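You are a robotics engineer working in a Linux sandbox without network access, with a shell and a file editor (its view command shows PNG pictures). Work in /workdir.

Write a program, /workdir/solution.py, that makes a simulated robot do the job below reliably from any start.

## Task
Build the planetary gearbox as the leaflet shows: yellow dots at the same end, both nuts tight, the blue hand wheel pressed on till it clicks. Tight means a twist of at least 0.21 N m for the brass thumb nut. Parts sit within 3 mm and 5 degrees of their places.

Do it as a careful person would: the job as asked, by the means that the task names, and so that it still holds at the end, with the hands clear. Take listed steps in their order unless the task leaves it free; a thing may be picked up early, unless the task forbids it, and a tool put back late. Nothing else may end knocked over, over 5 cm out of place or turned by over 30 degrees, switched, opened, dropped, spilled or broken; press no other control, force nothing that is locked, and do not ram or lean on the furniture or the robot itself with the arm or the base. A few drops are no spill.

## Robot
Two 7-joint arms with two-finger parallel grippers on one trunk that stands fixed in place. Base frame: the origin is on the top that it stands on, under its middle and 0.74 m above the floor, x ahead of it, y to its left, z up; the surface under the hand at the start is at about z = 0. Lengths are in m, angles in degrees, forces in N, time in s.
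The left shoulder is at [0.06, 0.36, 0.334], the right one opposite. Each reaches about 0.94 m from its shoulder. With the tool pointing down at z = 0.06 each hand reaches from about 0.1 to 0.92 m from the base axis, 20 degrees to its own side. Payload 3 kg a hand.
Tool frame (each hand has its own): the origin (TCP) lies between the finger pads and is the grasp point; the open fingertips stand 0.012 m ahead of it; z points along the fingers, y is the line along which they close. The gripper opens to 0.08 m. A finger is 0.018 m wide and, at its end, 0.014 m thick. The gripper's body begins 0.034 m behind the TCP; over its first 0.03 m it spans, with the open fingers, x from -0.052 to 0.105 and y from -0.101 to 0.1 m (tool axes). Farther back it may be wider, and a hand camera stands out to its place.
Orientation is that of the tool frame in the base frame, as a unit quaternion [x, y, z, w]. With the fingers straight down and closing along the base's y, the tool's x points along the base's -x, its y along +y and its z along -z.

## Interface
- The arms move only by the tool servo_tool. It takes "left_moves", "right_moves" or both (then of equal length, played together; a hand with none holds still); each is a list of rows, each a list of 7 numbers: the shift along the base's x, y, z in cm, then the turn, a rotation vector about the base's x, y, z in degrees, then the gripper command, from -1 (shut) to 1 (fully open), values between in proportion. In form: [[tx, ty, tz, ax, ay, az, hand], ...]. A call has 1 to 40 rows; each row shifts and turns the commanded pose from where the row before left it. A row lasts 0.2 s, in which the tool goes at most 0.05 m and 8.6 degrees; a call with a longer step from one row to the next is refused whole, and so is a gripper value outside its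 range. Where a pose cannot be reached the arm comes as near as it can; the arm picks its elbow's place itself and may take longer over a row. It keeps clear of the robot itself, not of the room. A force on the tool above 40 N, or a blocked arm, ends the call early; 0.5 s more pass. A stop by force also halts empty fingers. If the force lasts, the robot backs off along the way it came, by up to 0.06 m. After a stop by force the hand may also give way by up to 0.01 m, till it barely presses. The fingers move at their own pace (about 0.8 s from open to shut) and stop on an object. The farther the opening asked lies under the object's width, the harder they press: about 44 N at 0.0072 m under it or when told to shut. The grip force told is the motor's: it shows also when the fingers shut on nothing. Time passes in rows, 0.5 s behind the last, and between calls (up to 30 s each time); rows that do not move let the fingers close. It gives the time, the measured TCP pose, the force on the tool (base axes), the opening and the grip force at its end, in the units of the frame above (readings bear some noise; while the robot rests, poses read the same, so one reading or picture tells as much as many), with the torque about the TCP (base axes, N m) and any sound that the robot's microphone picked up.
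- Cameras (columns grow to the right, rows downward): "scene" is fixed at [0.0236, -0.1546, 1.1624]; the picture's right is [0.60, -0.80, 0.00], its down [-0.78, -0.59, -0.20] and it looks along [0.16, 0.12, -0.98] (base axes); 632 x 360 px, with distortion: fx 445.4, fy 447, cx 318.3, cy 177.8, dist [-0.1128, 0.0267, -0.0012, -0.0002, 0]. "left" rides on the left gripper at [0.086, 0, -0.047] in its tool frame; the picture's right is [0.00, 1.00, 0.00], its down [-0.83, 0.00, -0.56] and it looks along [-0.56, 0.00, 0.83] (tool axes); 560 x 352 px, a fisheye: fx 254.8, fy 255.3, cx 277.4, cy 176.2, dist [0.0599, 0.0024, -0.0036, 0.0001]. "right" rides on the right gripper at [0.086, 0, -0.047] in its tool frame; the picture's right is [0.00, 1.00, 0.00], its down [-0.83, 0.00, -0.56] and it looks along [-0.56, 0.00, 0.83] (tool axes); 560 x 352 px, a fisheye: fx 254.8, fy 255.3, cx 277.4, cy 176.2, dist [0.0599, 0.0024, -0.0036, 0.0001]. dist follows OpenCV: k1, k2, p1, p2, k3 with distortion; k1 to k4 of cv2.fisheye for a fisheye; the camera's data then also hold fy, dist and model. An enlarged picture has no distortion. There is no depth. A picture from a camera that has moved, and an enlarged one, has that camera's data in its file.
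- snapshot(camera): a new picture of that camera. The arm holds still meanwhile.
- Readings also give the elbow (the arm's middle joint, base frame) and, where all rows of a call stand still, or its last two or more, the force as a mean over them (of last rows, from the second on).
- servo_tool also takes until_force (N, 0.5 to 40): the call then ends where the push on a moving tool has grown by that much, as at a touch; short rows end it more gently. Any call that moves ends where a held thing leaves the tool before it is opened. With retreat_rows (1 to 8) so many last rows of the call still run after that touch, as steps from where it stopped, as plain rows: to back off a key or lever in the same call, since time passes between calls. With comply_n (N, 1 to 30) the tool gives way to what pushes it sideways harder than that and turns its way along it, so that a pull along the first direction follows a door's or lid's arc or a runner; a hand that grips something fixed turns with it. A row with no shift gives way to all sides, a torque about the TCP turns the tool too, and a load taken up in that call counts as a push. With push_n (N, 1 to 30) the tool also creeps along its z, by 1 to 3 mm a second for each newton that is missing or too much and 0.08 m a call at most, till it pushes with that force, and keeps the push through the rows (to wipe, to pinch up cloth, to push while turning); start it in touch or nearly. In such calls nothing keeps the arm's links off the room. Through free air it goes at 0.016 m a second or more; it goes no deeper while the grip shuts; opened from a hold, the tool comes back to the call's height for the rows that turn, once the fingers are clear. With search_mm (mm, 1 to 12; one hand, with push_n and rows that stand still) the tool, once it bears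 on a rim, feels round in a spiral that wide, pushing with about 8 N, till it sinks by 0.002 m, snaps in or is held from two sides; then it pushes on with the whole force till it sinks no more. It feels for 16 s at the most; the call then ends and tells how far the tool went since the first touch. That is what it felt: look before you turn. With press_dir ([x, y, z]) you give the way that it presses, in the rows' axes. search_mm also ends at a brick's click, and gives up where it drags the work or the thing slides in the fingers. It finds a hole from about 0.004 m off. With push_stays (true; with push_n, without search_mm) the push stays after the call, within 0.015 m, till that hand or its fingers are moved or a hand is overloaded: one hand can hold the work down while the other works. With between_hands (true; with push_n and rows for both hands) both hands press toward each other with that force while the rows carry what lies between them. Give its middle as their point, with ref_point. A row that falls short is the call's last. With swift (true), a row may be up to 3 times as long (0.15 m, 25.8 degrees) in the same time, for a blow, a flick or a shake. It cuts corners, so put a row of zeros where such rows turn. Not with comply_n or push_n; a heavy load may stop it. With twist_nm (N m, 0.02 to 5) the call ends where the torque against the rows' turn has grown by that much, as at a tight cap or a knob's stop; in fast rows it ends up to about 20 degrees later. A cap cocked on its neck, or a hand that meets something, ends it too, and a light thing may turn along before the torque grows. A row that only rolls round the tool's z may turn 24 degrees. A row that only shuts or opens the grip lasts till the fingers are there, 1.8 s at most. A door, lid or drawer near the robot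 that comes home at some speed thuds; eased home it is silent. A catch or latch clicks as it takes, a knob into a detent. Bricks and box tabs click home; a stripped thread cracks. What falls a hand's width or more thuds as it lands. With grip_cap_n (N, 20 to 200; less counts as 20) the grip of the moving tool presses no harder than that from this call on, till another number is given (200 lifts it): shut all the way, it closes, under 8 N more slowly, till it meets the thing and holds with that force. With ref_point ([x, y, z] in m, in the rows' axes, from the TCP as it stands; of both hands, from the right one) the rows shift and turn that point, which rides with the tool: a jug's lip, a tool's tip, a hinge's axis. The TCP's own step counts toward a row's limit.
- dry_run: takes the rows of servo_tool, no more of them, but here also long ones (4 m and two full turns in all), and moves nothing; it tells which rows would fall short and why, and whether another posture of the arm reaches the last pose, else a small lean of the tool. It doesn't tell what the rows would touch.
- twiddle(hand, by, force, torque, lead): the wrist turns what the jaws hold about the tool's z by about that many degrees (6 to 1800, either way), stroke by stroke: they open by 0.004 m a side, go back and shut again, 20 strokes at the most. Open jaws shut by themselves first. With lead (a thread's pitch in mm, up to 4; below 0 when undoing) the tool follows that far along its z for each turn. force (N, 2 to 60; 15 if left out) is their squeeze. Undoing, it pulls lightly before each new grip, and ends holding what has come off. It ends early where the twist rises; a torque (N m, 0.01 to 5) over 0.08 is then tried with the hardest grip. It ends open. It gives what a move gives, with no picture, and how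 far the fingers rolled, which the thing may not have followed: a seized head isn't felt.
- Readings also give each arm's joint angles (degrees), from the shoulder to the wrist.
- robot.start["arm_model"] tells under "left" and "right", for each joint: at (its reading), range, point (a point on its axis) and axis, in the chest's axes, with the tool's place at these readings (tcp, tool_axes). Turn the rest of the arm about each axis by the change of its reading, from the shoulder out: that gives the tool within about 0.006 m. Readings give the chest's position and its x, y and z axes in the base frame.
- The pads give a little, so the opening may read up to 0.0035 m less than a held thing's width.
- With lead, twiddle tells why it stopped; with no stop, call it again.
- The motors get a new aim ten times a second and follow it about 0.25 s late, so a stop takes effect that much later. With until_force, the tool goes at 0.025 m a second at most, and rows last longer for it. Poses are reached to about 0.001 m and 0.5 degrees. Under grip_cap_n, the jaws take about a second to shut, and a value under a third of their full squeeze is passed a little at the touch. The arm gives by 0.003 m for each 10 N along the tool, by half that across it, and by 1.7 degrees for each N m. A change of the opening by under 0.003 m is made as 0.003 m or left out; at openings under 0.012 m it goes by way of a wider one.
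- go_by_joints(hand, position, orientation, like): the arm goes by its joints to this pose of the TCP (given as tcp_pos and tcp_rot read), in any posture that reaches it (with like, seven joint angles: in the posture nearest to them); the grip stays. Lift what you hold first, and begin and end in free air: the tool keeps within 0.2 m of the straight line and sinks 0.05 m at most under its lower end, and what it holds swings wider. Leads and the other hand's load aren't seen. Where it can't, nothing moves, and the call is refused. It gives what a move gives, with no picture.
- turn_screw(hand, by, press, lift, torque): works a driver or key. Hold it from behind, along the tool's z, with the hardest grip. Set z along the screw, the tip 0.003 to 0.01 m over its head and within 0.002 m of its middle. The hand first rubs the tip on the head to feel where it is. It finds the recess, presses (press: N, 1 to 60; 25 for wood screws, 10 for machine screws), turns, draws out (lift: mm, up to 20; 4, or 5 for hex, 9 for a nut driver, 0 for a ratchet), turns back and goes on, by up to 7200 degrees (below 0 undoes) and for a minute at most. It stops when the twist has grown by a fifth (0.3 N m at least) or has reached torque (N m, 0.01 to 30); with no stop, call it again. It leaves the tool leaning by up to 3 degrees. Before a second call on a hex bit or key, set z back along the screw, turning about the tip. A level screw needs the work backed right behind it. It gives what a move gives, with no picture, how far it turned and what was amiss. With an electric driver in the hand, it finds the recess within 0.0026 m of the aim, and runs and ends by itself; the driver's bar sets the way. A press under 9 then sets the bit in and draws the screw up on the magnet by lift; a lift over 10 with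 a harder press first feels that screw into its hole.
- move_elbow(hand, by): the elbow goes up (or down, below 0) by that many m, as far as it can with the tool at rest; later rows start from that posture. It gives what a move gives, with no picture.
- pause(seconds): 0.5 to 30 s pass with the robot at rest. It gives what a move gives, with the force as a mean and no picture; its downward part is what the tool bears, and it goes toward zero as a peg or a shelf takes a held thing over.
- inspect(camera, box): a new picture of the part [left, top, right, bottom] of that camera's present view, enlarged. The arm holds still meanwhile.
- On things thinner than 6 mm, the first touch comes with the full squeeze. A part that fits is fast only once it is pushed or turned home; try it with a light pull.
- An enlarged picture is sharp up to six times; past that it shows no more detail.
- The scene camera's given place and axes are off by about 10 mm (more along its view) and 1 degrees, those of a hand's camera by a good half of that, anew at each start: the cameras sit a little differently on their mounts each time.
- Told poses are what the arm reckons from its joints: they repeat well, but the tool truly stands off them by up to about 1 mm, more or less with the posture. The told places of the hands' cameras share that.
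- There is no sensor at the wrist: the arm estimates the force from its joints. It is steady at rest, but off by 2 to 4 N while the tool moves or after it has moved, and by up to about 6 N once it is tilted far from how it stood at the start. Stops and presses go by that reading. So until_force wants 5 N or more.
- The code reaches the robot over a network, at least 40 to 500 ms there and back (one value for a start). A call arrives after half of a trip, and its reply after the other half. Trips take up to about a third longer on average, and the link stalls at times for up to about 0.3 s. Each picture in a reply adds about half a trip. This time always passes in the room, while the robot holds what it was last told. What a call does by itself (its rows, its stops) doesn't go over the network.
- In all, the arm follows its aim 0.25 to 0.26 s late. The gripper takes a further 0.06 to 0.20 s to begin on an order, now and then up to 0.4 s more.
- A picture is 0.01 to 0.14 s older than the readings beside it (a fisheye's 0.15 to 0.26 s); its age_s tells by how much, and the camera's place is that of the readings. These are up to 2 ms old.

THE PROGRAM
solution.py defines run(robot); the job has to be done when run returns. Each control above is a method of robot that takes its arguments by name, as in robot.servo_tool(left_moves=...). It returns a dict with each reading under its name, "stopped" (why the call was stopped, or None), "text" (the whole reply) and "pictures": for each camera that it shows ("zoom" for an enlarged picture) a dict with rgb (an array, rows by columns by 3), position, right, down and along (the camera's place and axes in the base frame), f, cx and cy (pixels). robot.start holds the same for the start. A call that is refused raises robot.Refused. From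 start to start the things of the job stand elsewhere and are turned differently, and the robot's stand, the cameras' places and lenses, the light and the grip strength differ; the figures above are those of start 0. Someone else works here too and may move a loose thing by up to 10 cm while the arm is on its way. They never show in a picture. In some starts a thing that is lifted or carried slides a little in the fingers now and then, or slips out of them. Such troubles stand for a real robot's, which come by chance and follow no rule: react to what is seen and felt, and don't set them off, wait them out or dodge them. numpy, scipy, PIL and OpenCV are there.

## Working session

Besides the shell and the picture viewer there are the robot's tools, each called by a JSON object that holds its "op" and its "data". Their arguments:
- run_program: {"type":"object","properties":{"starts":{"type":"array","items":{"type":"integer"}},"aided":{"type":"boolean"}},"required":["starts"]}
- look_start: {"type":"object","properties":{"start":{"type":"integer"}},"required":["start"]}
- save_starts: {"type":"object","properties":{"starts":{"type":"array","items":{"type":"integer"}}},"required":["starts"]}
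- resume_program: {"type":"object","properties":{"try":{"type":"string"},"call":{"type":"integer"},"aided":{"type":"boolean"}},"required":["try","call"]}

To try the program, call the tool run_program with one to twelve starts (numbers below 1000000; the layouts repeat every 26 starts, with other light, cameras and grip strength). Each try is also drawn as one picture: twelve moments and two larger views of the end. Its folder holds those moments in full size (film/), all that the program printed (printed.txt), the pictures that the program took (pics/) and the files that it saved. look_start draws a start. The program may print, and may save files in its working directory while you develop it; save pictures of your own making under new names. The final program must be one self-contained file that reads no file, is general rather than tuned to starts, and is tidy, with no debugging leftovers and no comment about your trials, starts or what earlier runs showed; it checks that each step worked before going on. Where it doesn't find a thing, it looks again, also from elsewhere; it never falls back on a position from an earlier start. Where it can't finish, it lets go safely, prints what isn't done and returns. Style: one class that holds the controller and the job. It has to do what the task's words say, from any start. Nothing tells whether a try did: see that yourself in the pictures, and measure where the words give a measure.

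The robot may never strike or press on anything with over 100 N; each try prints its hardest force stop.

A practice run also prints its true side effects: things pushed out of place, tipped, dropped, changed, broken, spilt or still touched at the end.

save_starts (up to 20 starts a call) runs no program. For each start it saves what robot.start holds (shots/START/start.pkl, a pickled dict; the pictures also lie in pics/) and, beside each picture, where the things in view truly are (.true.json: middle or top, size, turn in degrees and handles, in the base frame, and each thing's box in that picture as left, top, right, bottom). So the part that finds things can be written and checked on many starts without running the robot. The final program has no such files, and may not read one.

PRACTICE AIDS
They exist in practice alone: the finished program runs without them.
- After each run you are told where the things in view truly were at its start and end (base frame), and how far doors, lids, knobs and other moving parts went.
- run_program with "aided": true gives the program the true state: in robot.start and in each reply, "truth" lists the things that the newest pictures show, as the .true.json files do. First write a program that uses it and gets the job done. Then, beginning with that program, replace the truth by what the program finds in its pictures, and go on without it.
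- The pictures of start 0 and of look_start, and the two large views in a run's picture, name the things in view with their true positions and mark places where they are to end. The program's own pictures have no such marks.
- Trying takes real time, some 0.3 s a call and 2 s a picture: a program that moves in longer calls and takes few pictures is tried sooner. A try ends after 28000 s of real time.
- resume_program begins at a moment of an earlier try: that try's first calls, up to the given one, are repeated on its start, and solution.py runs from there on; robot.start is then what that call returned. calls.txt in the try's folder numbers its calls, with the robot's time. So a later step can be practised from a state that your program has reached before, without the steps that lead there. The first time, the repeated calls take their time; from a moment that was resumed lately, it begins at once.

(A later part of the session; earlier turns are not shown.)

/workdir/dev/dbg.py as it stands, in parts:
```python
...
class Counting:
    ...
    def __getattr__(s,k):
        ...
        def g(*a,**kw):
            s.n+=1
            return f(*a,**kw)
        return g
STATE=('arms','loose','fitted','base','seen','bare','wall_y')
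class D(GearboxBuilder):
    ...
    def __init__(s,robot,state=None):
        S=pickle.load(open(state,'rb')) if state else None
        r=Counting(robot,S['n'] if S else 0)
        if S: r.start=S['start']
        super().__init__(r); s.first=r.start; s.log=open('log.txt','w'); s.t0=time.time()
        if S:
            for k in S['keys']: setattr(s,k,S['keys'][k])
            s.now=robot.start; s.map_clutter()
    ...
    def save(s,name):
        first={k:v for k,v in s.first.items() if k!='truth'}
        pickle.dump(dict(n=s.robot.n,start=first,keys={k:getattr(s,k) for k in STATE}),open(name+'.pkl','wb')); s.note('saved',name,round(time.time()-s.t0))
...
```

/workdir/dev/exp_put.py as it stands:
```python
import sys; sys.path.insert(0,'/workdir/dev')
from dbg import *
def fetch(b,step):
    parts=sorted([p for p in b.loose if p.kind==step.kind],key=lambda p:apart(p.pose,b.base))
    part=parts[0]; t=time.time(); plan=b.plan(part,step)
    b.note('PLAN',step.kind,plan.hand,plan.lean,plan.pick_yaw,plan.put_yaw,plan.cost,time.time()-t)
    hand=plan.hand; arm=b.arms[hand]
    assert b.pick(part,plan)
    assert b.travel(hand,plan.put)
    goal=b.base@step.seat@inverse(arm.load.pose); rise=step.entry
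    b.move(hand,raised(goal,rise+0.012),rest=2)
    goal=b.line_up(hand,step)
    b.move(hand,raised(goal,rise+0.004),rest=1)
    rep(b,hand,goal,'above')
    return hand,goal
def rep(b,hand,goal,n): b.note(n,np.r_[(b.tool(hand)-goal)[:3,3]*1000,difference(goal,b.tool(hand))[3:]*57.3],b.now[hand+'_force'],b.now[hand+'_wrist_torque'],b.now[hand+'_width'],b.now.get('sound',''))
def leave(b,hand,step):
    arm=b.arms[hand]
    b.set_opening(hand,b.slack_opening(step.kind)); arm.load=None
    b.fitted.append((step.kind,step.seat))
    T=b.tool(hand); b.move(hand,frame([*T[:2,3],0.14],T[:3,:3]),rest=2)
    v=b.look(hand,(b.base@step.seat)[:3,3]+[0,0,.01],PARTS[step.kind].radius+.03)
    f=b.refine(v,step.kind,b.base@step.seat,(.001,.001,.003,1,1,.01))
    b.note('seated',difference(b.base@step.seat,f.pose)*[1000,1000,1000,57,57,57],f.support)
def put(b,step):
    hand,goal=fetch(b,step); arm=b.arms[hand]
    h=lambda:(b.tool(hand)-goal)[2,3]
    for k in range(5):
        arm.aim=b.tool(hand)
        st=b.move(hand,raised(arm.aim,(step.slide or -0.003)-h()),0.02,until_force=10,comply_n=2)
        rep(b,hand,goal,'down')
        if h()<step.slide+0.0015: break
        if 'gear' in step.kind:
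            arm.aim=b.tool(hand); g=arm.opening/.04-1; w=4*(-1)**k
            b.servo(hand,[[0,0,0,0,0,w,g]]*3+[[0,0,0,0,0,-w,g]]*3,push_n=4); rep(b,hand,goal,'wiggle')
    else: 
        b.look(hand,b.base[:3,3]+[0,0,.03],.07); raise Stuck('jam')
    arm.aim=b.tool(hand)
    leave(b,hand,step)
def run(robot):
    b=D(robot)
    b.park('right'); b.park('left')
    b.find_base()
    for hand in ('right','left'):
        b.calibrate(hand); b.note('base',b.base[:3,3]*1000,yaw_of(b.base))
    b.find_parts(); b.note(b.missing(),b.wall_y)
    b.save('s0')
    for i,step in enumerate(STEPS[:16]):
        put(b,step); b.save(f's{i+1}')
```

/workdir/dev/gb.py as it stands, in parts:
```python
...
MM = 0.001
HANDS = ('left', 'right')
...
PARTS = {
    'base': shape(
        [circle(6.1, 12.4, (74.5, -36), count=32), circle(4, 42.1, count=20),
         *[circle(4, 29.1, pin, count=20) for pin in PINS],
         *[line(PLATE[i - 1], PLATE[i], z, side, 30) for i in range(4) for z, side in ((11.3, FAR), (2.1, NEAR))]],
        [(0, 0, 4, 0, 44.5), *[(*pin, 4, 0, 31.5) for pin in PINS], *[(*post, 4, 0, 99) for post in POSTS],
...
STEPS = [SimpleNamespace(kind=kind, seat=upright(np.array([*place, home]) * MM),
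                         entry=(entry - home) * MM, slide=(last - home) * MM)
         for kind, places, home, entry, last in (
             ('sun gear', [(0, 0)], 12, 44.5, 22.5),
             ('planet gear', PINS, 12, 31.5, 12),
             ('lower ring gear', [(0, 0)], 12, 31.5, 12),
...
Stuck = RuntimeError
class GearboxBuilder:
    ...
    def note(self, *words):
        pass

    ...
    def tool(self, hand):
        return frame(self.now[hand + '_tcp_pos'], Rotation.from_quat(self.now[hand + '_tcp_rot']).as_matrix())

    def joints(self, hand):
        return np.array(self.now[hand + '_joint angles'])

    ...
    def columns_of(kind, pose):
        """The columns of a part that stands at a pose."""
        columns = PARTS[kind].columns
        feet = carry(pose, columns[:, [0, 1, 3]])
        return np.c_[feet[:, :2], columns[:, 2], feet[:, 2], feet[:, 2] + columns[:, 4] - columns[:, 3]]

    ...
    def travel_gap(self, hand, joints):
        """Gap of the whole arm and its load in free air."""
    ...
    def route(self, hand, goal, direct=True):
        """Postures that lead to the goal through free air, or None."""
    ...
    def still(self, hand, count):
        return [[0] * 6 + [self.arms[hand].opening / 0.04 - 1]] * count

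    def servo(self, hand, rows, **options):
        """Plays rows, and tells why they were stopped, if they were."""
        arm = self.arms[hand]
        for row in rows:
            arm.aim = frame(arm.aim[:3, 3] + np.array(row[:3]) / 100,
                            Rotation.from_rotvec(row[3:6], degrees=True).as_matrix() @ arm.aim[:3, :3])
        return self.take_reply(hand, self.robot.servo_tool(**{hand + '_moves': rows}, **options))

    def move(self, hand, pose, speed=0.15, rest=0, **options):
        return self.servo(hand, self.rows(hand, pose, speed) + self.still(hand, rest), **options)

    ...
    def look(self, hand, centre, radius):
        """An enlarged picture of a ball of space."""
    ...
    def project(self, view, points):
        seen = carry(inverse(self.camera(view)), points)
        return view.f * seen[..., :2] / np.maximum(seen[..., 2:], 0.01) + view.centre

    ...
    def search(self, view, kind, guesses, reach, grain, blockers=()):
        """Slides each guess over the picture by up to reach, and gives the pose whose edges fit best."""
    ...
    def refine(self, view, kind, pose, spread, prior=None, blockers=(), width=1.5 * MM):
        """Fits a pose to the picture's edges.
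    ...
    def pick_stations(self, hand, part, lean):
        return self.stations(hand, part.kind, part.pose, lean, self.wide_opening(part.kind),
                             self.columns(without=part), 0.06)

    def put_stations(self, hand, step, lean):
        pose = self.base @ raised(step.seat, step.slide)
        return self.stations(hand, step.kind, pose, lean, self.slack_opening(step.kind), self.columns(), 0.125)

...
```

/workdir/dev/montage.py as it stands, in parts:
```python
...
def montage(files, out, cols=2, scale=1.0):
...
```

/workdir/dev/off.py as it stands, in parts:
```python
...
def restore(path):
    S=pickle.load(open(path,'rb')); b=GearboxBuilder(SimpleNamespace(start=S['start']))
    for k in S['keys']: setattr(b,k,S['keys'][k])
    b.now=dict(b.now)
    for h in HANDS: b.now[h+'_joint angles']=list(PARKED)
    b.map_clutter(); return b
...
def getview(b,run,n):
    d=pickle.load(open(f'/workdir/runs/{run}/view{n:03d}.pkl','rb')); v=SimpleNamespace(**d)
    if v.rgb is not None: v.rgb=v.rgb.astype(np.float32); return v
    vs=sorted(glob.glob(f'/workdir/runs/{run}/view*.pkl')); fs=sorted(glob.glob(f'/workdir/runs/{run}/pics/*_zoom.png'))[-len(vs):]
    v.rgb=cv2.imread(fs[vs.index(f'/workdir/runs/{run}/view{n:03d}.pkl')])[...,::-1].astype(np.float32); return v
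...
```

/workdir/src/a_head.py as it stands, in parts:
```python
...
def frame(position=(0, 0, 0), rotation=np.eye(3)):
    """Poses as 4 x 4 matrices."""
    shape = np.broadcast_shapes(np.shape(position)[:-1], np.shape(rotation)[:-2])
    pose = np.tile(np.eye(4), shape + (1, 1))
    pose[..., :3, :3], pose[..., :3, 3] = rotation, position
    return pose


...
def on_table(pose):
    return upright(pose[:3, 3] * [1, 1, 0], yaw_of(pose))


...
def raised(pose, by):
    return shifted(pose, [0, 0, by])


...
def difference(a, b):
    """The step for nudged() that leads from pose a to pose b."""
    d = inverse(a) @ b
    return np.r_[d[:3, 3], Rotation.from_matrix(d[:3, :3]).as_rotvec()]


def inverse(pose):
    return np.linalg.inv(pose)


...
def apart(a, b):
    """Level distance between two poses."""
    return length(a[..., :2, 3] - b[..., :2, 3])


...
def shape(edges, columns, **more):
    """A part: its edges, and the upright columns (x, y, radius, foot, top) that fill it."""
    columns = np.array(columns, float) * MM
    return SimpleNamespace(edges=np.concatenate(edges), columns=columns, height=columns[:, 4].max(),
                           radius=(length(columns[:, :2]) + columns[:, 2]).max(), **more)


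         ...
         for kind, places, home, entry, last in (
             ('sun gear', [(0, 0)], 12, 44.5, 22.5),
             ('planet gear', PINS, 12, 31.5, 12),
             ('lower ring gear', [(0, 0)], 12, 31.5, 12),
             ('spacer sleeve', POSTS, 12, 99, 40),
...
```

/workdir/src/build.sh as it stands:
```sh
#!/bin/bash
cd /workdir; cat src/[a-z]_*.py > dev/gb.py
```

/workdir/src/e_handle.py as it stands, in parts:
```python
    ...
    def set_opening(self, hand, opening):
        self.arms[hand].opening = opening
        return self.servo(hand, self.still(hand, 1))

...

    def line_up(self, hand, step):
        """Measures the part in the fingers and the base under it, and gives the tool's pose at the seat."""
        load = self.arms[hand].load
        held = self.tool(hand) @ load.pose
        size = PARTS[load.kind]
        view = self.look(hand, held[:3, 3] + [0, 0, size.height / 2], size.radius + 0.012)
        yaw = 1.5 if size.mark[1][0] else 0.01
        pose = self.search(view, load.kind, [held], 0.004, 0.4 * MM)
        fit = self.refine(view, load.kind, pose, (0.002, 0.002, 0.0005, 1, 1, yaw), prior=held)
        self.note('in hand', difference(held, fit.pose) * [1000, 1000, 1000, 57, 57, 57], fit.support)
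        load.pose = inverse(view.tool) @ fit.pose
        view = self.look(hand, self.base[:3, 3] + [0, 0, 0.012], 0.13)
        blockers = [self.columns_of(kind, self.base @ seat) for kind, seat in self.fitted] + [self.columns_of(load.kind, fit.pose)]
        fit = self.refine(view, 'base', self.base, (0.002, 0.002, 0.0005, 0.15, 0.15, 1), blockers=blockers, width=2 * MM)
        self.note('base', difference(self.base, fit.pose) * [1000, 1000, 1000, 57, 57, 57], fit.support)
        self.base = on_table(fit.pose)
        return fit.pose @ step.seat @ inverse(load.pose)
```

{"op": "run_program", "data": {"starts": [0], "aided": true}}

```text
start 0: the program crashed; ended at 186 s after 117 calls; force stops 0; side effects: pg planet0 is still touched; picture: runs/019_start0/film.png
truly, at the start (base frame, m): gearbox base middle [0.322, -0.176, 0.049], turned -95.0 degrees; sun gear middle [0.148, -0.177, 0.01], turned -163.0 degrees; planet gear middle [0.146, -0.106, 0.01], turned 93.0 degrees; planet gear middle [0.082, 0.112, 0.01], turned 41.0 degrees; planet gear middle [0.113, 0.231, 0.01], turned -78.0 degrees; planet gear middle [0.236, 0.016, 0.01], turned 73.0 degrees; planet gear middle [0.205, 0.101, 0.01], turned -20.0 degrees; planet gear middle [0.285, 0.104, 0.01], turned -113.0 degrees; lower ring gear middle [0.429, 0.053, 0.032], turned -1.0 degrees; upper ring gear middle [0.434, -0.533, 0.027], turned 29.0 degrees; pin bridge middle [0.443, -0.113, 0.013], turned -86.0 degrees; bearing bridge middle [0.447, -0.318, 0.004], turned 105.0 degrees; spacer sleeve middle [0.182, -0.552, 0.013], turned -77.0 degrees; spacer sleeve middle [0.361, -0.369, 0.013], turned 50.0 degrees; spacer sleeve middle [0.203, -0.507, 0.013], turned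 -124.0 degrees; spacer sleeve middle [0.147, -0.253, 0.013], turned -114.0 degrees
truly, at the end (base frame, m): gearbox base middle [0.322, -0.176, 0.049], turned -95.0 degrees; sun gear middle [0.321, -0.176, 0.024], turned -135.0 degrees; planet gear middle [0.317, -0.207, 0.04], turned 75.0 degrees; planet gear middle [0.082, 0.112, 0.01], turned 41.0 degrees; planet gear middle [0.113, 0.231, 0.01], turned -78.0 degrees; planet gear middle [0.236, 0.016, 0.01], turned 73.0 degrees; planet gear middle [0.205, 0.101, 0.01], turned -20.0 degrees; planet gear middle [0.285, 0.104, 0.01], turned -113.0 degrees; lower ring gear middle [0.429, 0.053, 0.032], turned -1.0 degrees; upper ring gear middle [0.434, -0.533, 0.027], turned 29.0 degrees; pin bridge middle [0.443, -0.113, 0.013], turned -86.0 degrees; bearing bridge middle [0.447, -0.318, 0.004], turned 105.0 degrees; spacer sleeve middle [0.361, -0.369, 0.013], turned 50.0 degrees; spacer sleeve middle [0.203, -0.507, 0.013], turned -124.0 degrees; spacer sleeve middle [0.147, -0.253, 0.013], turned -114.0 degrees; ball bearing middle [0.245, -0.358, 0.006], turned -93.0 degrees
Traceback (most recent call last):
  File "solution.py", line 49, in run
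    put(b,step); b.save(f's{i+1}')
    ~~~^^^^^^^^
  File "solution.py", line 37, in put
    b.look(hand,b.base[:3,3]+[0,0,.03],.07); raise Stuck('jam')
                                             ^^^^^^^^^^^^^^^^^^
RuntimeError: jam
```

```bash
cd /workdir; cut -c1-200 runs/019_start0/log.txt; ls runs/019_start0/fit*|tail -8
```

```text
[46 69s] calib right 5 [-3.   4.3 12.  -9.3 19.5  4.  -5.1  1.9  0.   0.1  0.9 -0.9] 6.5
[46 69s] base [ 321.69 -176.34    0.  ] -94.69
[64 103s] calib left 5 [  4.3  -1.4 -10.1  -3.2   5.3   0.7   0.1  -0.6   0.   -0.4   0.    0.4] 2.8
[64 103s] base [ 321.06 -176.41    0.  ] -94.66
[71 124s] [] -0.72
[71 124s] saved s0 122
[71 124s] PLAN sun gear left 0 240.0 0.0 2.87 1.55
[76 134s] close sun gear [0.44 0.01 0.08] 0.72
[78 137s] at grip [-0.29  0.04 -0.38]
[79 138s] gripped 13.7 44.2 [0.3, 0.3, 0.1]
[83 144s] in hand [-0.39  0.4  -0.16  0.3  -0.3   0.  ] 0.55
[84 144s] base [-0.07  0.44  0.25 -0.04  0.06  0.02] 0.99
[85 145s] above [-0.24 -0.1  37.17 -0.11 -0.18  0.1 ] [-0.5, 0.4, 0.4] [-0.14, -0.17, 0.21] 0.01 
[86 145s]   stop: stopped in row 4 (left hand): the force on the tool changed by as much as was asked; the comman
[86 146s] down [ 0.16 -0.2  30.17 -0.11 -0.18  0.1 ] [1.2, 1.2, 1.0] [-0.25, -0.09, 0.11] 0.01 
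[87 148s] wiggle [ 0.76  0.3  23.37 -0.02 -0.1   0.27] [2.3, 0.9, -0.8] [-0.13, 0.17, 0.15] 0.01 
[88 148s]   stop: stopped in row 3 (left hand): the force on the tool changed by as much as was asked; the comman
[88 149s] down [ 0.36  0.1  20.27 -0.02 -0.1   0.1 ] [2.1, 2.1, 1.0] [-0.35, 0.16, 0.09] 0.01 
[89 151s] wiggle [ 0.46  0.5  17.67 -0.11 -0.34  0.43] [-0.1, 1.7, 2.7] [-0.15, 0.06, 0.14] 0.01 
[90 152s] down [ 0.46  0.8  10.67 -0.03 -0.26  0.43] [0.1, 2.6, 3.3] [-0.23, 0.06, 0.15] 0.01 
[93 155s] seated [-0.73 -0.2   2.52  0.1   0.11  0.  ] 0.63
[93 155s] saved s1 154
[93 155s] PLAN planet gear left 0 105.0 180.0 2.25 2.28
[97 162s] close planet gear [ 0.55 -0.88  0.04] 0.76
[99 165s] at grip [ 0.09 -0.08  0.16]
[100 166s] gripped 16.7 44.2 [0.9, 1.1, 1.6]
[104 171s] in hand [-2.46  3.43  0.2  -0.3  -0.66  0.  ] 0.57
[105 171s] base [-0.06 -0.3   0.26 -0.   -0.04 -0.04] 0.69
[106 172s] above [-0.21 -0.67 24.01  0.12  0.2   0.16] [2.4, 1.1, 2.1] [-0.19, 0.25, 0.05] 0.02 
[107 172s]   stop: stopped in row 4 (left hand): the force on the tool changed by as much as was asked; the comman
[107 173s] down [ 0.19 -0.97 19.71  0.12  0.2   0.16] [0.4, 0.9, 1.5] [-0.37, 0.07, 0.13] 0.02 
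[108 175s] wiggle [ 0.09 -1.37 19.61  0.2   0.12  0.16] [-0.4, 0.7, 3.2] [-0.18, -0.03, 0.1] 0.02 
[109 175s]   stop: stopped in row 3 (left hand): the force on the tool changed by as much as was asked; the comman
[109 176s] down [ 0.69 -1.97 19.61  0.2   0.12  0.16] [1.0, 1.7, 1.5] [-0.32, 0.03, 0.04] 0.02 
[110 178s] wiggle [ 0.79 -2.17 19.51  0.61  0.34  0.32] [0.2, -1.4, 2.8] [-0.13, -0.11, 0.08] 0.02 
[111 178s]   stop: stopped in row 2 (left hand): the force on the tool changed by as much as was asked; the comman
[111 179s] down [ 0.89 -2.17 19.41  0.52  0.11  0.32] [0.9, 0.8, 2.5] [-0.13, 0.0, 0.0] 0.02 
[112 180s] wiggle [ 0.79 -2.27 19.31  0.93  0.17 -0.  ] [1.4, 1.2, 3.7] [-0.12, 0.09, 0.14] 0.02 
[113 180s]   stop: stopped in row 3 (left hand): the force on the tool changed by as much as was asked; the comman
[113 182s] down [ 0.89 -3.17 18.81  0.93  0.17 -0.  ] [1.3, 1.1, 2.3] [-0.1, 0.08, 0.11] 0.02 
[114 183s] wiggle [ 1.39 -3.67 18.51  1.34  0.23 -0.08] [1.6, -0.6, 4.6] [-0.17, 0.07, 0.06] 0.02 
[115 183s]   stop: stopped in row 3 (left hand): the force on the tool changed by as much as was asked; the comman
[115 184s] down [ 1.39 -3.57 18.41  1.17  0.08 -0.  ] [0.1, 1.6, 3.1] [-0.13, 0.11, 0.1] 0.02 
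[116 186s] wiggle [ 1.49 -3.47 18.41  1.65  0.06 -0.08] [-0.4, 2.5, 6.0] [-0.23, 0.02, 0.07] 0.02 
runs/019_start0/fit071.jpg
runs/019_start0/fit076.jpg
runs/019_start0/fit083.jpg
runs/019_start0/fit084.jpg
runs/019_start0/fit093.jpg
runs/019_start0/fit097.jpg
runs/019_start0/fit104.jpg
runs/019_start0/fit105.jpg
```

```bash
cd /workdir; cat dev/montage.py; python - <<'E'
import cv2,numpy as np
ims=[cv2.imread(f'runs/019_start0/fit{n:03d}.jpg') for n in (83,104,105,93)]
print([i.shape for i in ims])
ims=[cv2.resize(i,(600,int(600*i.shape[0]/i.shape[1]))) for i in ims]
h=max(i.shape[0] for i in ims); ims=[np.pad(i,((0,h-i.shape[0]),(0,0),(0,0))) for i in ims]
cv2.imwrite('/tmp/m.png',np.vstack([np.hstack(ims[:2]),np.hstack(ims[2:])]))
E
```

```text
import sys, cv2, numpy as np
def montage(files, out, cols=2, scale=1.0):
    ims=[cv2.imread(f) if isinstance(f,str) else f for f in files]
    ims=[cv2.resize(i,None,fx=scale,fy=scale,interpolation=cv2.INTER_CUBIC if scale>1 else cv2.INTER_AREA) for i in ims]
    h=max(i.shape[0] for i in ims); w=max(i.shape[1] for i in ims)
    rows=(len(ims)+cols-1)//cols
    M=np.zeros((rows*h,cols*w,3),np.uint8)
    for k,i in enumerate(ims):
        M[k//cols*h:k//cols*h+i.shape[0],k%cols*w:k%cols*w+i.shape[1]]=i
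    cv2.imwrite(out,M)
if __name__=='__main__':
    montage(sys.argv[4:],sys.argv[1],int(sys.argv[2]),float(sys.argv[3]))
[(560, 560, 3), (560, 560, 3), (560, 560, 3), (560, 560, 3)]
```

View /tmp/m.png

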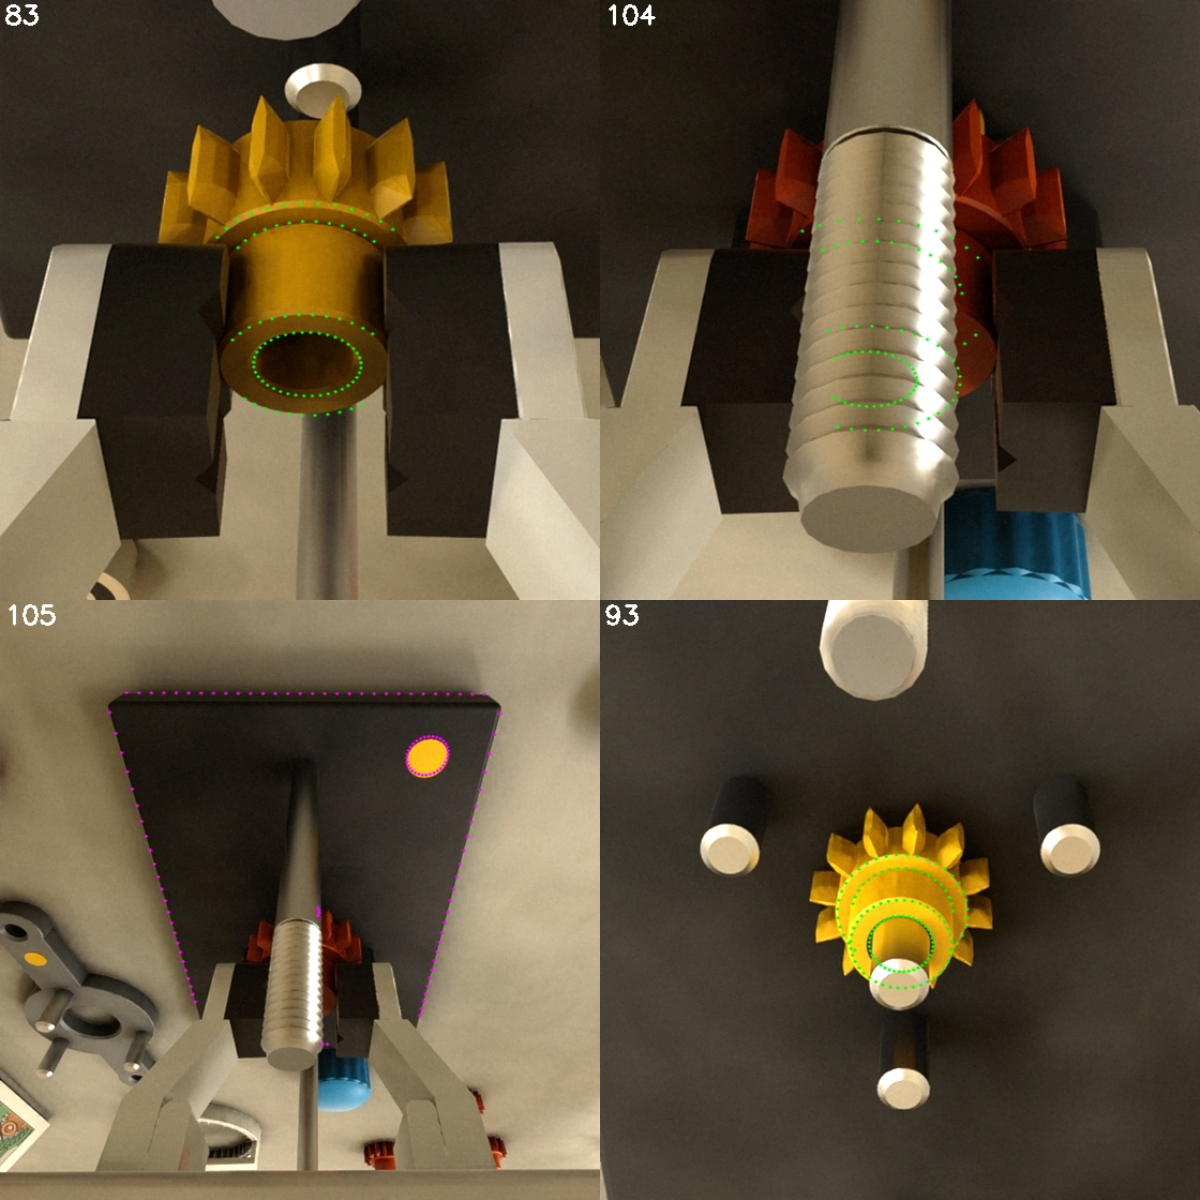

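```bash
cd /workdir; cat > /tmp/a.py <<'E'
import sys; sys.path.insert(0,'dev')
from off import *
b=restore('runs/019_start0/s0.pkl'); ims=[]
for n in (34,37,43,52,55,58):
    try: v=getview(b,'019_start0',n)
    except Exception as e: print(n,e); continue
    c=b.project(v,b.base[None,:3,3]+[0,0,.02])[0].astype(int)
    im=np.clip((v.rgb/255)**.5*330,0,255).astype(np.uint8)[...,::-1][max(c[1]-90,0):c[1]+90,max(c[0]-90,0):c[0]+90]
    ims.append(cv2.resize(im,(400,400),interpolation=cv2.INTER_CUBIC))
montage(ims,'/tmp/m.png',3)
E
ls runs/019_start0/view*|tr '\n' ' '; python /tmp/a.py
```

```text
runs/019_start0/view006.pkl runs/019_start0/view009.pkl runs/019_start0/view012.pkl runs/019_start0/view015.pkl runs/019_start0/view019.pkl runs/019_start0/view022.pkl runs/019_start0/view025.pkl runs/019_start0/view028.pkl runs/019_start0/view031.pkl runs/019_start0/view034.pkl runs/019_start0/view037.pkl runs/019_start0/view040.pkl runs/019_start0/view043.pkl runs/019_start0/view046.pkl runs/019_start0/view052.pkl runs/019_start0/view055.pkl runs/019_start0/view058.pkl runs/019_start0/view061.pkl runs/019_start0/view064.pkl runs/019_start0/view068.pkl runs/019_start0/view071.pkl runs/019_start0/view076.pkl runs/019_start0/view083.pkl runs/019_start0/view084.pkl runs/019_start0/view093.pkl runs/019_start0/view097.pkl runs/019_start0/view104.pkl runs/019_start0/view105.pkl runs/019_start0/view117.pkl 
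```

View /tmp/m.png

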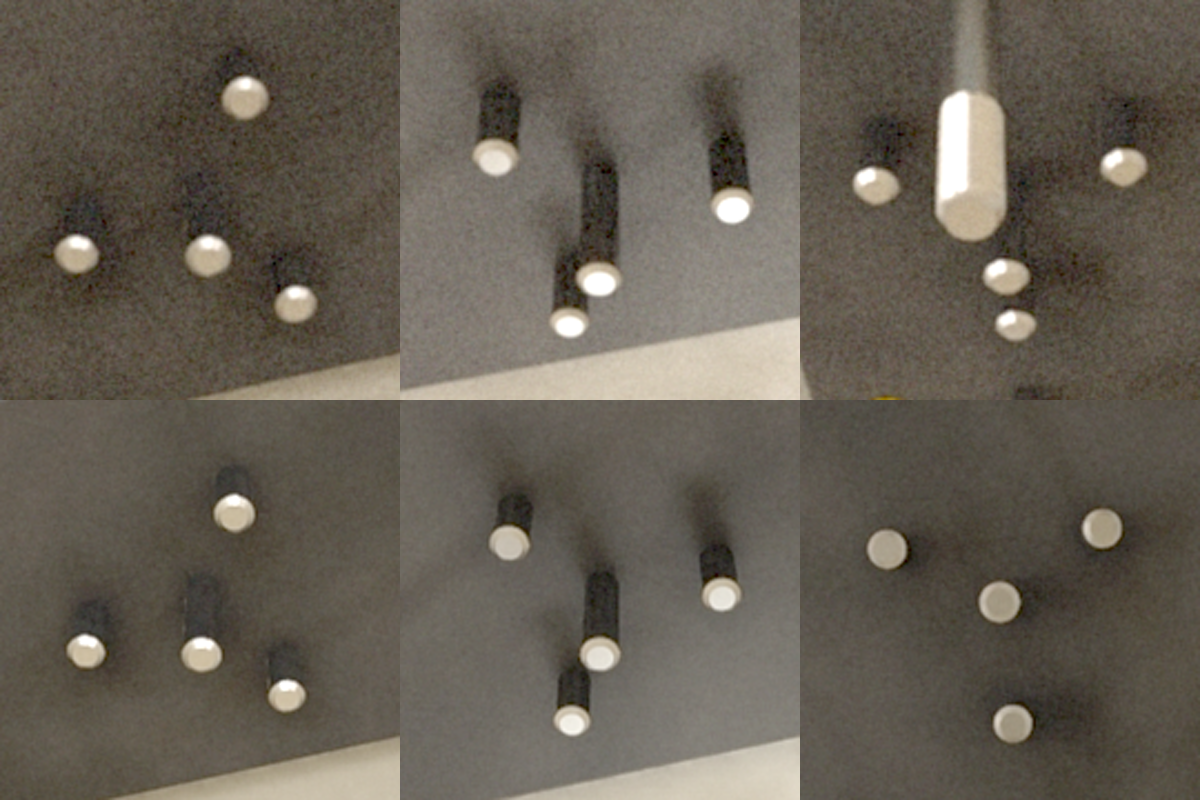

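```bash
cd /workdir; python - <<'E'
p='src/e_handle.py'; s=open(p).read()
i=s.index("    def line_up")
s=s[:i]+'''    def measure_load(self, hand):
        """Measures how the part sits in the fingers."""
        load = self.arms[hand].load
        held = self.tool(hand) @ load.pose
        size = PARTS[load.kind]
        view = self.look(hand, held[:3, 3] + [0, 0, size.height / 2], size.radius + 0.012)
        yaw = 1.5 if size.mark[1][0] else 0.01
        pose = self.search(view, load.kind, [held], 0.004, 0.4 * MM)
        fit = self.refine(view, load.kind, pose, (0.002, 0.002, 0.0005, 1, 1, yaw), prior=held)
        self.note('in hand', difference(held, fit.pose) * [1000, 1000, 1000, 57, 57, 57], fit.support)
        load.pose = inverse(view.tool) @ fit.pose

    def line_up(self, hand, step):
        """Measures the base under the part, and gives the tool's pose at the seat."""
        load = self.arms[hand].load
        view = self.look(hand, self.base[:3, 3] + [0, 0, 0.012], 0.13)
        blockers = [self.columns_of(kind, self.base @ seat) for kind, seat in self.fitted] + [self.columns_of(load.kind, view.tool @ load.pose)]
        fit = self.refine(view, 'base', self.base, (0.002, 0.002, 0.0005, 0.15, 0.15, 1), blockers=blockers, width=2 * MM)
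        self.note('base', difference(self.base, fit.pose) * [1000, 1000, 1000, 57, 57, 57], fit.support)
        self.base = on_table(fit.pose)
        return fit.pose @ step.seat @ inverse(load.pose)
'''
open(p,'w').write(s)
p='dev/exp_put.py'; s=open(p).read()
s=s.replace("    goal=b.base@step.seat@inverse(arm.load.pose); rise=step.entry\n    b.move(hand,raised(goal,rise+0.012),rest=2)\n","    rise=step.entry; b.servo(hand,b.still(hand,1)); b.measure_load(hand)\n")
s=s.replace("    b.move(hand,raised(goal,rise+0.004),rest=1)\n","    b.move(hand,raised(goal,rise+0.004),0.08,rest=2)\n")
i=s.index("def put("); j=s.index("def run(")
s=s[:i]+'''def put(b,step):
    hand,goal=fetch(b,step); arm=b.arms[hand]
    h=lambda:(b.tool(hand)-goal)[2,3]; g=arm.opening/.04-1
    for k in range(6):
        if step.slide:
            b.move(hand,raised(b.tool(hand),step.slide-h()),0.015,until_force=15,comply_n=2)
        else:
            n=int(h()/0.016/0.2)+2
            if k and 'gear' in step.kind:
                w=3*(-1)**k; rows=[[0,0,0,0,0,w,g]]*4+[[0,0,0,0,0,-w,g]]*4
            else: rows=b.still(hand,min(n,30))
            b.servo(hand,rows,push_n=6,comply_n=2)
        arm.aim=b.tool(hand)
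        rep(b,hand,goal,'down')
        if h()<step.slide+0.001: break
    else: 
        b.look(hand,b.base[:3,3]+[0,0,.03],.07)
        if h()>0.004: raise Stuck('jam')
    leave(b,hand,step)
'''+s[j:]
open(p,'w').write(s)
E
bash src/build.sh
cat > solution.py <<'E'
import sys; sys.path.insert(0,'/workdir/dev')
from exp_put import *
def run(robot):
    b=D(robot,'/workdir/runs/019_start0/s1.pkl'); hand='left'; arm=b.arms[hand]
    T=b.tool(hand); goal=frame(b.base[:3,3]+[0,0,.043],T[:3,:3])
    b.set_opening(hand,0.012)
    b.move(hand,raised(goal,.016),rest=1)
    for n in (3,6,12):
        b.servo(hand,b.still(hand,8),push_n=n); rep(b,hand,goal,f'press {n}')
    arm.aim=b.tool(hand); b.move(hand,raised(goal,.1),rest=2); step=STEPS[0]
    v=b.look(hand,(b.base@step.seat)[:3,3]+[0,0,.01],PARTS[step.kind].radius+.03)
    f=b.refine(v,step.kind,b.base@step.seat,(.001,.001,.003,1,1,.01))
    b.note('seated',difference(b.base@step.seat,f.pose)*[1000,1000,1000,57,57,57],f.support)
    for i,step in list(enumerate(STEPS))[1:16]:
        put(b,step); b.save(f's{i+1}')
E
```

```text
(no output)
```

{"op": "resume_program", "data": {"try": "019_start0", "call": 93, "aided": true}}

```text
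start 0: the program crashed; ended at 303 s after 105 calls; force stops 0; side effects: none; picture: runs/020_start0/film.png
truly, at the start (base frame, m): gearbox base middle [0.322, -0.176, 0.049], turned -95.0 degrees; sun gear middle [0.148, -0.177, 0.01], turned -163.0 degrees; planet gear middle [0.146, -0.106, 0.01], turned 93.0 degrees; planet gear middle [0.082, 0.112, 0.01], turned 41.0 degrees; planet gear middle [0.113, 0.231, 0.01], turned -78.0 degrees; planet gear middle [0.236, 0.016, 0.01], turned 73.0 degrees; planet gear middle [0.205, 0.101, 0.01], turned -20.0 degrees; planet gear middle [0.285, 0.104, 0.01], turned -113.0 degrees; lower ring gear middle [0.429, 0.053, 0.032], turned -1.0 degrees; upper ring gear middle [0.434, -0.533, 0.027], turned 29.0 degrees; pin bridge middle [0.443, -0.113, 0.013], turned -86.0 degrees; bearing bridge middle [0.447, -0.318, 0.004], turned 105.0 degrees; spacer sleeve middle [0.182, -0.552, 0.013], turned -77.0 degrees; spacer sleeve middle [0.361, -0.369, 0.013], turned 50.0 degrees; spacer sleeve middle [0.203, -0.507, 0.013], turned -124.0 degrees; spacer sleeve middle [0.147, -0.253, 0.013], turned -114.0 degrees
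truly, at the end (base frame, m): gearbox base middle [0.322, -0.176, 0.049], turned -95.0 degrees; sun gear middle [0.321, -0.176, 0.024], turned -74.0 degrees; planet gear middle [0.32, -0.203, 0.024], turned 35.0 degrees; planet gear middle [0.082, 0.112, 0.01], turned 41.0 degrees; planet gear middle [0.113, 0.231, 0.01], turned -78.0 degrees; planet gear middle [0.346, -0.164, 0.024], turned 61.0 degrees; planet gear middle [0.205, 0.101, 0.01], turned -20.0 degrees; planet gear middle [0.299, -0.161, 0.024], turned -157.0 degrees; lower ring gear middle [0.321, -0.176, 0.046], turned -30.0 degrees; upper ring gear middle [0.434, -0.533, 0.027], turned 29.0 degrees; pin bridge middle [0.443, -0.113, 0.013], turned -86.0 degrees; bearing bridge middle [0.447, -0.318, 0.004], turned 105.0 degrees; spacer sleeve middle [0.361, -0.369, 0.013], turned 50.0 degrees; spacer sleeve middle [0.203, -0.507, 0.013], turned -124.0 degrees; spacer sleeve middle [0.147, -0.253, 0.013], turned -114.0 degrees; ball bearing middle [0.245, -0.358, 0.006], turned -93.0 degrees
Traceback (most recent call last):
  File "solution.py", line 15, in run
    put(b,step); b.save(f's{i+1}')
    ~~~^^^^^^^^
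  File "/workdir/dev/exp_put.py", line 25, in put
    hand,goal=fetch(b,step); arm=b.arms[hand]
              ~~~~~^^^^^^^^
  File "/workdir/dev/exp_put.py", line 8, in fetch
    assert b.pick(part,plan)
           ~~~~~~^^^^^^^^^^^
AssertionError
```

```bash
cd /workdir; cut -c1-170 runs/020_start0/log.txt; ls runs/020_start0/fit*|tail -8
```

```text
[96 161s] press 3 [-0.01 -0.83  7.   -0.   -0.    0.  ] [0.1, 1.4, 0.3] [-0.22, -0.2, 0.22] 0.01 
[97 163s] press 6 [ 0.19 -1.43  2.2  -0.17 -0.15  0.  ] [-0.4, 2.1, 6.8] [-0.25, -0.17, 0.26] 0.01 
[98 165s] press 12 [ 0.19 -1.53  2.2  -0.17 -0.15  0.  ] [-1.5, 4.2, 11.5] [-0.21, -0.16, 0.27] 0.01 
[100 167s] seated [-0.67 -0.11  1.88  0.23  0.19  0.  ] 0.61
[100 167s] PLAN planet gear left 0 105.0 180.0 2.25 1.53
[104 173s] close planet gear [ 0.73 -1.1   0.  ] 0.76
[106 176s] at grip [-0.29  0.35 -0.3 ]
[107 178s] gripped 16.7 44.3 [1.5, 0.7, 0.6]
[111 182s] in hand [ 0.06 -0.09 -0.36 -0.09  0.14 -0.  ] 0.68
[112 182s] base [-0.84 -0.12  0.1  -0.04 -0.01 -0.05] 0.88
[113 184s] above [-0.32 -0.47 24.13 -0.16  0.07 -0.21] [0.3, 0.2, 0.6] [-0.08, -0.07, 0.17] 0.02 
[114 186s] down [-0.12 -1.17  6.33 -0.46  0.73 -0.21] [1.2, 0.1, 0.3] [-0.19, 0.07, 0.19] 0.02 
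[115 188s] down [ 0.18 -1.47  1.83 -0.06  0.47 -0.21] [0.6, 1.9, 7.5] [-0.07, 0.08, 0.12] 0.02 
[116 191s] down [-0.32 -1.67  1.73  0.36  0.86 -0.21] [0.0, 1.1, 6.6] [-0.04, -0.04, 0.06] 0.02 
[117 193s] down [ 0.18 -1.17  1.73  0.19  0.7   0.12] [-0.1, 0.1, 4.9] [-0.15, -0.13, 0.03] 0.02 
[118 195s] down [-0.32 -1.57  1.73  0.36  0.86 -0.37] [0.4, 1.4, 7.0] [-0.13, -0.03, 0.13] 0.02 
[119 197s] down [-0.02 -1.17  1.53  0.28  0.78  0.12] [1.3, 0.4, 4.8] [-0.35, 0.12, -0.07] 0.02 
[123 201s] seated [ 0.47  0.1   1.55  0.38  0.43 -0.  ] 0.65
[123 201s] saved s2 48
[123 201s] PLAN planet gear left 0 210.0 330.0 2.79 0.76
[126 206s] close planet gear [ 1.54  0.56 -0.03] 0.83
[128 209s] at grip [ 0.14 -0.18  0.73]
[129 210s] gripped 16.7 43.8 [0.6, 1.1, 1.2]
[134 214s] in hand [-0.1   0.13 -0.17 -0.1  -0.25 -0.  ] 0.71
[135 214s] base [ 0.81 -0.47  0.13  0.01 -0.02  0.05] 1.0
[136 217s] above [ 0.05 -0.36 23.87  0.14 -0.1   0.24] [0.1, 0.4, -0.2] [-0.14, 0.05, 0.2] 0.02 
[137 219s] down [ 0.85  0.24  6.87  0.14 -0.1   0.24] [1.9, 1.0, -1.0] [-0.07, 0.06, 0.26] 0.02 
[138 221s] down [ 1.25  0.14  1.37 -0.22  0.1   0.24] [1.4, 0.5, 6.8] [0.06, 0.1, 0.13] 0.02 
[139 223s] down [ 0.75  0.34  1.47 -0.37 -0.11 -0.17] [0.4, 0.1, 5.0] [-0.12, -0.05, 0.21] 0.02 
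[140 226s] down [ 1.05  0.54  1.37 -0.32  0.04  0.35] [0.8, 1.5, 6.7] [-0.08, 0.03, -0.03] 0.02 
[141 228s] down [ 0.55  0.54  1.77 -0.26 -0.31 -0.11] [-1.2, -0.2, 7.2] [-0.07, 0.0, 0.0] 0.02 
[142 230s] down [ 1.35  0.74  1.57 -0.06 -0.21  0.09] [1.2, -0.2, 5.1] [-0.03, -0.07, 0.04] 0.02 
[146 233s] seated [-0.54  0.25  0.98 -0.27 -0.13 -0.  ] 0.55
[146 233s] saved s3 89
[146 233s] PLAN planet gear left 0 300.0 30.0 2.95 1.06
[150 238s] close planet gear [0.02 0.97 0.01] 0.54
[152 241s] at grip [ 0.41  0.16 -0.01]
[153 242s] gripped 16.7 43.9 [0.4, 0.8, 0.1]
[158 247s] in hand [ 0.    0.3  -0.23  0.11 -0.01 -0.  ] 0.7
[159 247s] base [ 0.1   0.46 -0.05 -0.03 -0.03 -0.12] 1.0
[160 250s] above [ 0.02 -0.03 23.22 -0.08  0.15  0.14] [0.8, 0.6, -0.4] [-0.13, -0.02, 0.17] 0.02 
[161 252s] down [ 0.12  0.07 18.02 -0.03  0.66  0.14] [0.4, 1.2, 5.4] [0.06, 0.11, 0.2] 0.02 
[162 254s] down [-0.18  1.17  7.62 -0.4   0.08 -0.27] [-0.6, 1.0, 0.5] [-0.18, -0.04, 0.2] 0.02 
[163 256s] down [ 0.12  0.87  1.92 -0.28  0.69 -0.28] [0.8, 0.5, 5.7] [-0.24, -0.03, 0.09] 0.02 
[164 258s] down [-0.08  0.87  1.92 -0.09  0.57 -0.18] [0.8, 2.6, 6.3] [-0.28, -0.09, 0.03] 0.02 
[165 260s] down [-0.08  1.07  2.02  0.05  1.43 -0.44] [-0.3, 0.8, 4.8] [-0.07, -0.2, 0.04] 0.02 
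[166 263s] down [ 0.32  0.97  2.02  0.72  1.41 -0.12] [-1.0, 0.9, 6.6] [-0.32, -0.06, 0.0] 0.02 
[170 266s] seated [-0.08 -0.42  0.6  -0.13 -0.34 -0.  ] 0.48
[170 266s] saved s4 130
[170 266s] PLAN lower ring gear left 0 315.0 30.0 0.42 1.08
[173 269s] close lower ring gear [ 0.19 -0.24 -0.34] 0.89
[175 272s] at grip [ 0.12 -0.28 -0.26]
[176 274s] gripped 6.8 43.8 [0.0, 0.3, -0.1]
[181 278s] in hand [-0.08 -0.16  0.09 -0.2   0.08 -0.  ] 0.81
[182 278s] base [-0.35 -0.19  0.14  0.01  0.01  0.24] 0.86
[183 281s] above [ 0.24  0.05 23.41 -0.27  0.07  0.09] [0.7, 0.8, -0.3] [-0.23, 0.03, 0.2] 0.01 
[184 283s] down [ 0.04  0.15  5.01 -0.27  0.07  0.09] [0.9, 0.0, 0.9] [-0.19, 0.06, 0.23] 0.01 
[185 285s] down [ 0.04  0.15  1.51 -0.03 -0.21  0.18] [0.3, 1.5, 7.0] [-0.33, 0.25, 0.05] 0.01 
[186 287s] down [-0.26  0.65  1.71 -0.04 -0.21 -0.07] [-0.3, -0.2, 6.8] [-0.04, -0.18, 0.09] 0.01 
[187 289s] down [-0.26  0.25  1.81 -0.19 -0.25  0.09] [0.3, 2.1, 4.9] [-0.4, -0.06, -0.01] 0.01 
[188 292s] down [-0.06  0.05  1.71 -0.01  0.05 -0.23] [1.1, 1.3, 6.9] [-0.07, -0.02, 0.08] 0.01 
[189 294s] down [-0.16  0.55  1.61  0.18 -0.08  0.18] [1.0, -1.6, 2.8] [-0.2, -0.19, 0.12] 0.01 
[193 298s] seated [-0.57 -0.56  1.92  0.   -0.19  0.  ] 0.84
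[193 298s] saved s5 185
[193 298s] PLAN spacer sleeve left 18 90.0 210.0 3.37 0.63
runs/020_start0/fit150.jpg
runs/020_start0/fit158.jpg
runs/020_start0/fit159.jpg
runs/020_start0/fit170.jpg
runs/020_start0/fit173.jpg
runs/020_start0/fit181.jpg
runs/020_start0/fit182.jpg
runs/020_start0/fit193.jpg
```

```bash
cd /workdir; tail -5 runs/020_start0/calls.txt | cut -c1-300; cat > /tmp/a.py <<'E'
import sys; sys.path.insert(0,'dev')
from off import *
b=restore('runs/020_start0/s5.pkl')
v=getview(b,'020_start0',193)
for h in HANDS: b.now[h+'_joint angles']=list(v.joints[h])
step=STEPS[5]
for part in b.loose:
    if part.kind!=step.kind: continue
    print(part.pose[:3,3])
    for hand in HANDS:
        for lean in (0,18,-18):
            P=b.pick_stations(hand,part,lean); Q=b.put_stations(hand,step,lean)
            print(' ',hand,lean,len(P),min([p[0] for p in P.values()],default=None),len(Q),min([p[0] for p in Q.values()],default=None))
part=sorted([p for p in b.loose if p.kind==step.kind],key=lambda p:apart(p.pose,b.base))[0]
plan=b.plan(part,step); print(plan)
print(b.travel_gap(plan.hand,plan.pick), b.travel_gap(plan.hand,b.joints(plan.hand)))
t=time.time(); print(b.route(plan.hand,plan.pick),time.time()-t)
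print(b.travel_gap(plan.hand,np.linspace(b.joints(plan.hand),plan.pick,20))*1000)
E
OMP_NUM_THREADS=1 python /tmp/a.py
```

```text
191 296.1 s servo_tool
192 297.7 s servo_tool
193 297.7 s inspect
194 301.4 s go_by_joints
195 303.2 s go_by_joints
[ 0.18 -0.55  0.  ]
  left 0 0 None 24 1.5251998645460214
  left 18 0 None 24 0.779086174123689
  left -18 0 None 24 0.7175255750028564
  right 0 0 None 0 None
  right 18 12 1.7655168362539362 17 1.205478941636657
  right -18 12 1.427507073712538 17 1.3800874980621447
[ 0.36 -0.37  0.  ]
  left 0 24 0.7401948742438204 24 1.5251998645460214
  left 18 12 0.46846973201142295 24 0.779086174123689
  left -18 12 0.2524581740297271 24 0.7175255750028564
  right 0 24 1.7937024034687015 0 None
  right 18 24 0.38281083264312976 17 1.205478941636657
  right -18 24 0.5542099029053318 17 1.3800874980621447
[ 0.2  -0.51  0.  ]
  left 0 0 None 24 1.5251998645460214
  left 18 0 None 24 0.779086174123689
  left -18 0 None 24 0.7175255750028564
  right 0 0 None 0 None
  right 18 13 1.759458519687816 17 1.205478941636657
  right -18 13 1.6108193403122304 17 1.3800874980621447
[ 0.15 -0.25  0.  ]
  left 0 0 None 24 1.5251998645460214
  left 18 4 1.2806611197593734 24 0.779086174123689
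  left -18 8 0.3101265561137013 24 0.7175255750028564
  right 0 0 None 0 None
  right 18 4 2.5181074011980225 17 1.205478941636657
  right -18 8 2.0282482932017154 17 1.3800874980621447
namespace(cost=np.float64(3.370957618529017), hand='left', lean=18, pick_yaw=np.float64(90.0), put_yaw=np.float64(210.0), pick=array([  69.56,   30.36,   10.77,  123.69,  -11.38,    8.91, -181.  ]), put=array([  64.05,   26.1 ,    2.9 ,  116.85,   -5.7 ,   19.17, -173.  ]))
[0.02] [0.05]
[array([ 64.2 ,  25.54,   8.46, 123.1 ,  -7.35,  22.76, -89.  ]), array([  64.57,   23.54,   11.57,  125.89,   -8.44,   17.77, -137.  ]), array([  69.56,   30.36,   10.77,  123.69,  -11.38,    8.91, -181.  ])] 0.07390713691711426
[50.35 46.88 43.53 41.53 36.5  34.64 33.34 37.84 46.72 54.63 64.21 60.27 57.27 45.09 28.91 21.63 14.85 16.62 27.57 21.64]
```

```bash
cd /workdir; python - <<'E'
p='dev/dbg.py'; s=open(p).read()
s=s.replace("""            s.n+=1
            return f(*a,**kw)""","""            try: r=f(*a,**kw)
            except s.Refused as e:
                print('REFUSED',k,np.round(kw.get('like',[]),0),str(e)[:200],file=s.log,flush=True); raise
            s.n+=1
            return r""")
s=s.replace("s.log=open('log.txt','w');","s.log=r.log=open('log.txt','w');")
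open(p,'w').write(s)
p='src/a_head.py'; s=open(p).read()
s=s.replace("[(0, 0)], 12, 44.5, 22.5)","[(0, 0)], 14, 44.5, 22.5)").replace("PINS, 12, 31.5, 12)","PINS, 14, 31.5, 14)").replace("[(0, 0)], 12, 31.5, 12)","[(0, 0)], 14, 31.5, 14)")
open(p,'w').write(s)
p='dev/exp_put.py'; s=open(p).read()
s=s.replace("        if h()<step.slide+0.001: break\n","        if h()<step.slide+0.001 or (h()<0.004 and b.now[hand+'_force'][2]>4): break\n")
s=s.replace("n=int(h()/0.016/0.2)+2","n=int(h()/0.011/0.2)+3")
open(p,'w').write(s)
E
bash src/build.sh
cat > solution.py <<'E'
import sys; sys.path.insert(0,'/workdir/dev')
from exp_put import *
def run(robot):
    b=D(robot,'/workdir/runs/020_start0/s5.pkl'); b.robot.n=193
    b.note(b.arms['left'].limits.T)
    b.fitted=[(s.kind,s.seat) for s in STEPS[:5]]
    for i,step in list(enumerate(STEPS))[5:16]:
        put(b,step); b.save(f's{i+1}')
E
```

```text
(no output)
```

{"op": "resume_program", "data": {"try": "020_start0", "call": 193, "aided": true}}

```text
start 0: the program crashed; ended at 304 s after 5 calls; force stops 0; side effects: none; picture: runs/021_start0/film.png
truly, at the start (base frame, m): gearbox base middle [0.322, -0.176, 0.049], turned -95.0 degrees; sun gear middle [0.148, -0.177, 0.01], turned -163.0 degrees; planet gear middle [0.146, -0.106, 0.01], turned 93.0 degrees; planet gear middle [0.082, 0.112, 0.01], turned 41.0 degrees; planet gear middle [0.113, 0.231, 0.01], turned -78.0 degrees; planet gear middle [0.236, 0.016, 0.01], turned 73.0 degrees; planet gear middle [0.205, 0.101, 0.01], turned -20.0 degrees; planet gear middle [0.285, 0.104, 0.01], turned -113.0 degrees; lower ring gear middle [0.429, 0.053, 0.032], turned -1.0 degrees; upper ring gear middle [0.434, -0.533, 0.027],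 turned 29.0 degrees; pin bridge middle [0.443, -0.113, 0.013], turned -86.0 degrees; bearing bridge middle [0.447, -0.318, 0.004], turned 105.0 degrees; spacer sleeve middle [0.182, -0.552, 0.013], turned -77.0 degrees; spacer sleeve middle [0.361, -0.369, 0.013], turned 50.0 degrees; spacer sleeve middle [0.203, -0.507, 0.013], turned -124.0 degrees; spacer sleeve middle [0.147, -0.253, 0.013], turned -114.0 degrees
truly, at the end (base frame, m): gearbox base middle [0.322, -0.176, 0.049], turned -95.0 degrees; sun gear middle [0.321, -0.176, 0.024], turned -74.0 degrees; planet gear middle [0.32, -0.203, 0.024], turned 35.0 degrees; planet gear middle [0.082, 0.112, 0.01], turned 41.0 degrees; planet gear middle [0.113, 0.231, 0.01], turned -78.0 degrees; planet gear middle [0.346, -0.164, 0.024], turned 61.0 degrees; planet gear middle [0.299, -0.161, 0.024], turned -157.0 degrees; lower ring gear middle [0.321, -0.176, 0.046], turned -30.0 degrees; upper ring gear middle [0.434, -0.533, 0.027], turned 29.0 degrees; pin bridge middle [0.443, -0.113, 0.013], turned -86.0 degrees; bearing bridge middle [0.447, -0.318, 0.004], turned 105.0 degrees; spacer sleeve middle [0.182, -0.552, 0.013], turned -77.0 degrees; spacer sleeve middle [0.361, -0.369, 0.013], turned 50.0 degrees; spacer sleeve middle [0.203, -0.507, 0.013], turned -124.0 degrees; spacer sleeve middle [0.147, -0.253, 0.013], turned -114.0 degrees; ball bearing middle [0.245, -0.358, 0.006], turned -93.0 degrees
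Traceback (most recent call last):
  File "solution.py", line 8, in run
    put(b,step); b.save(f's{i+1}')
    ~~~^^^^^^^^
  File "/workdir/dev/exp_put.py", line 25, in put
    hand,goal=fetch(b,step); arm=b.arms[hand]
              ~~~~~^^^^^^^^
  File "/workdir/dev/exp_put.py", line 8, in fetch
    assert b.pick(part,plan)
           ~~~~~~^^^^^^^^^^^
AssertionError
```

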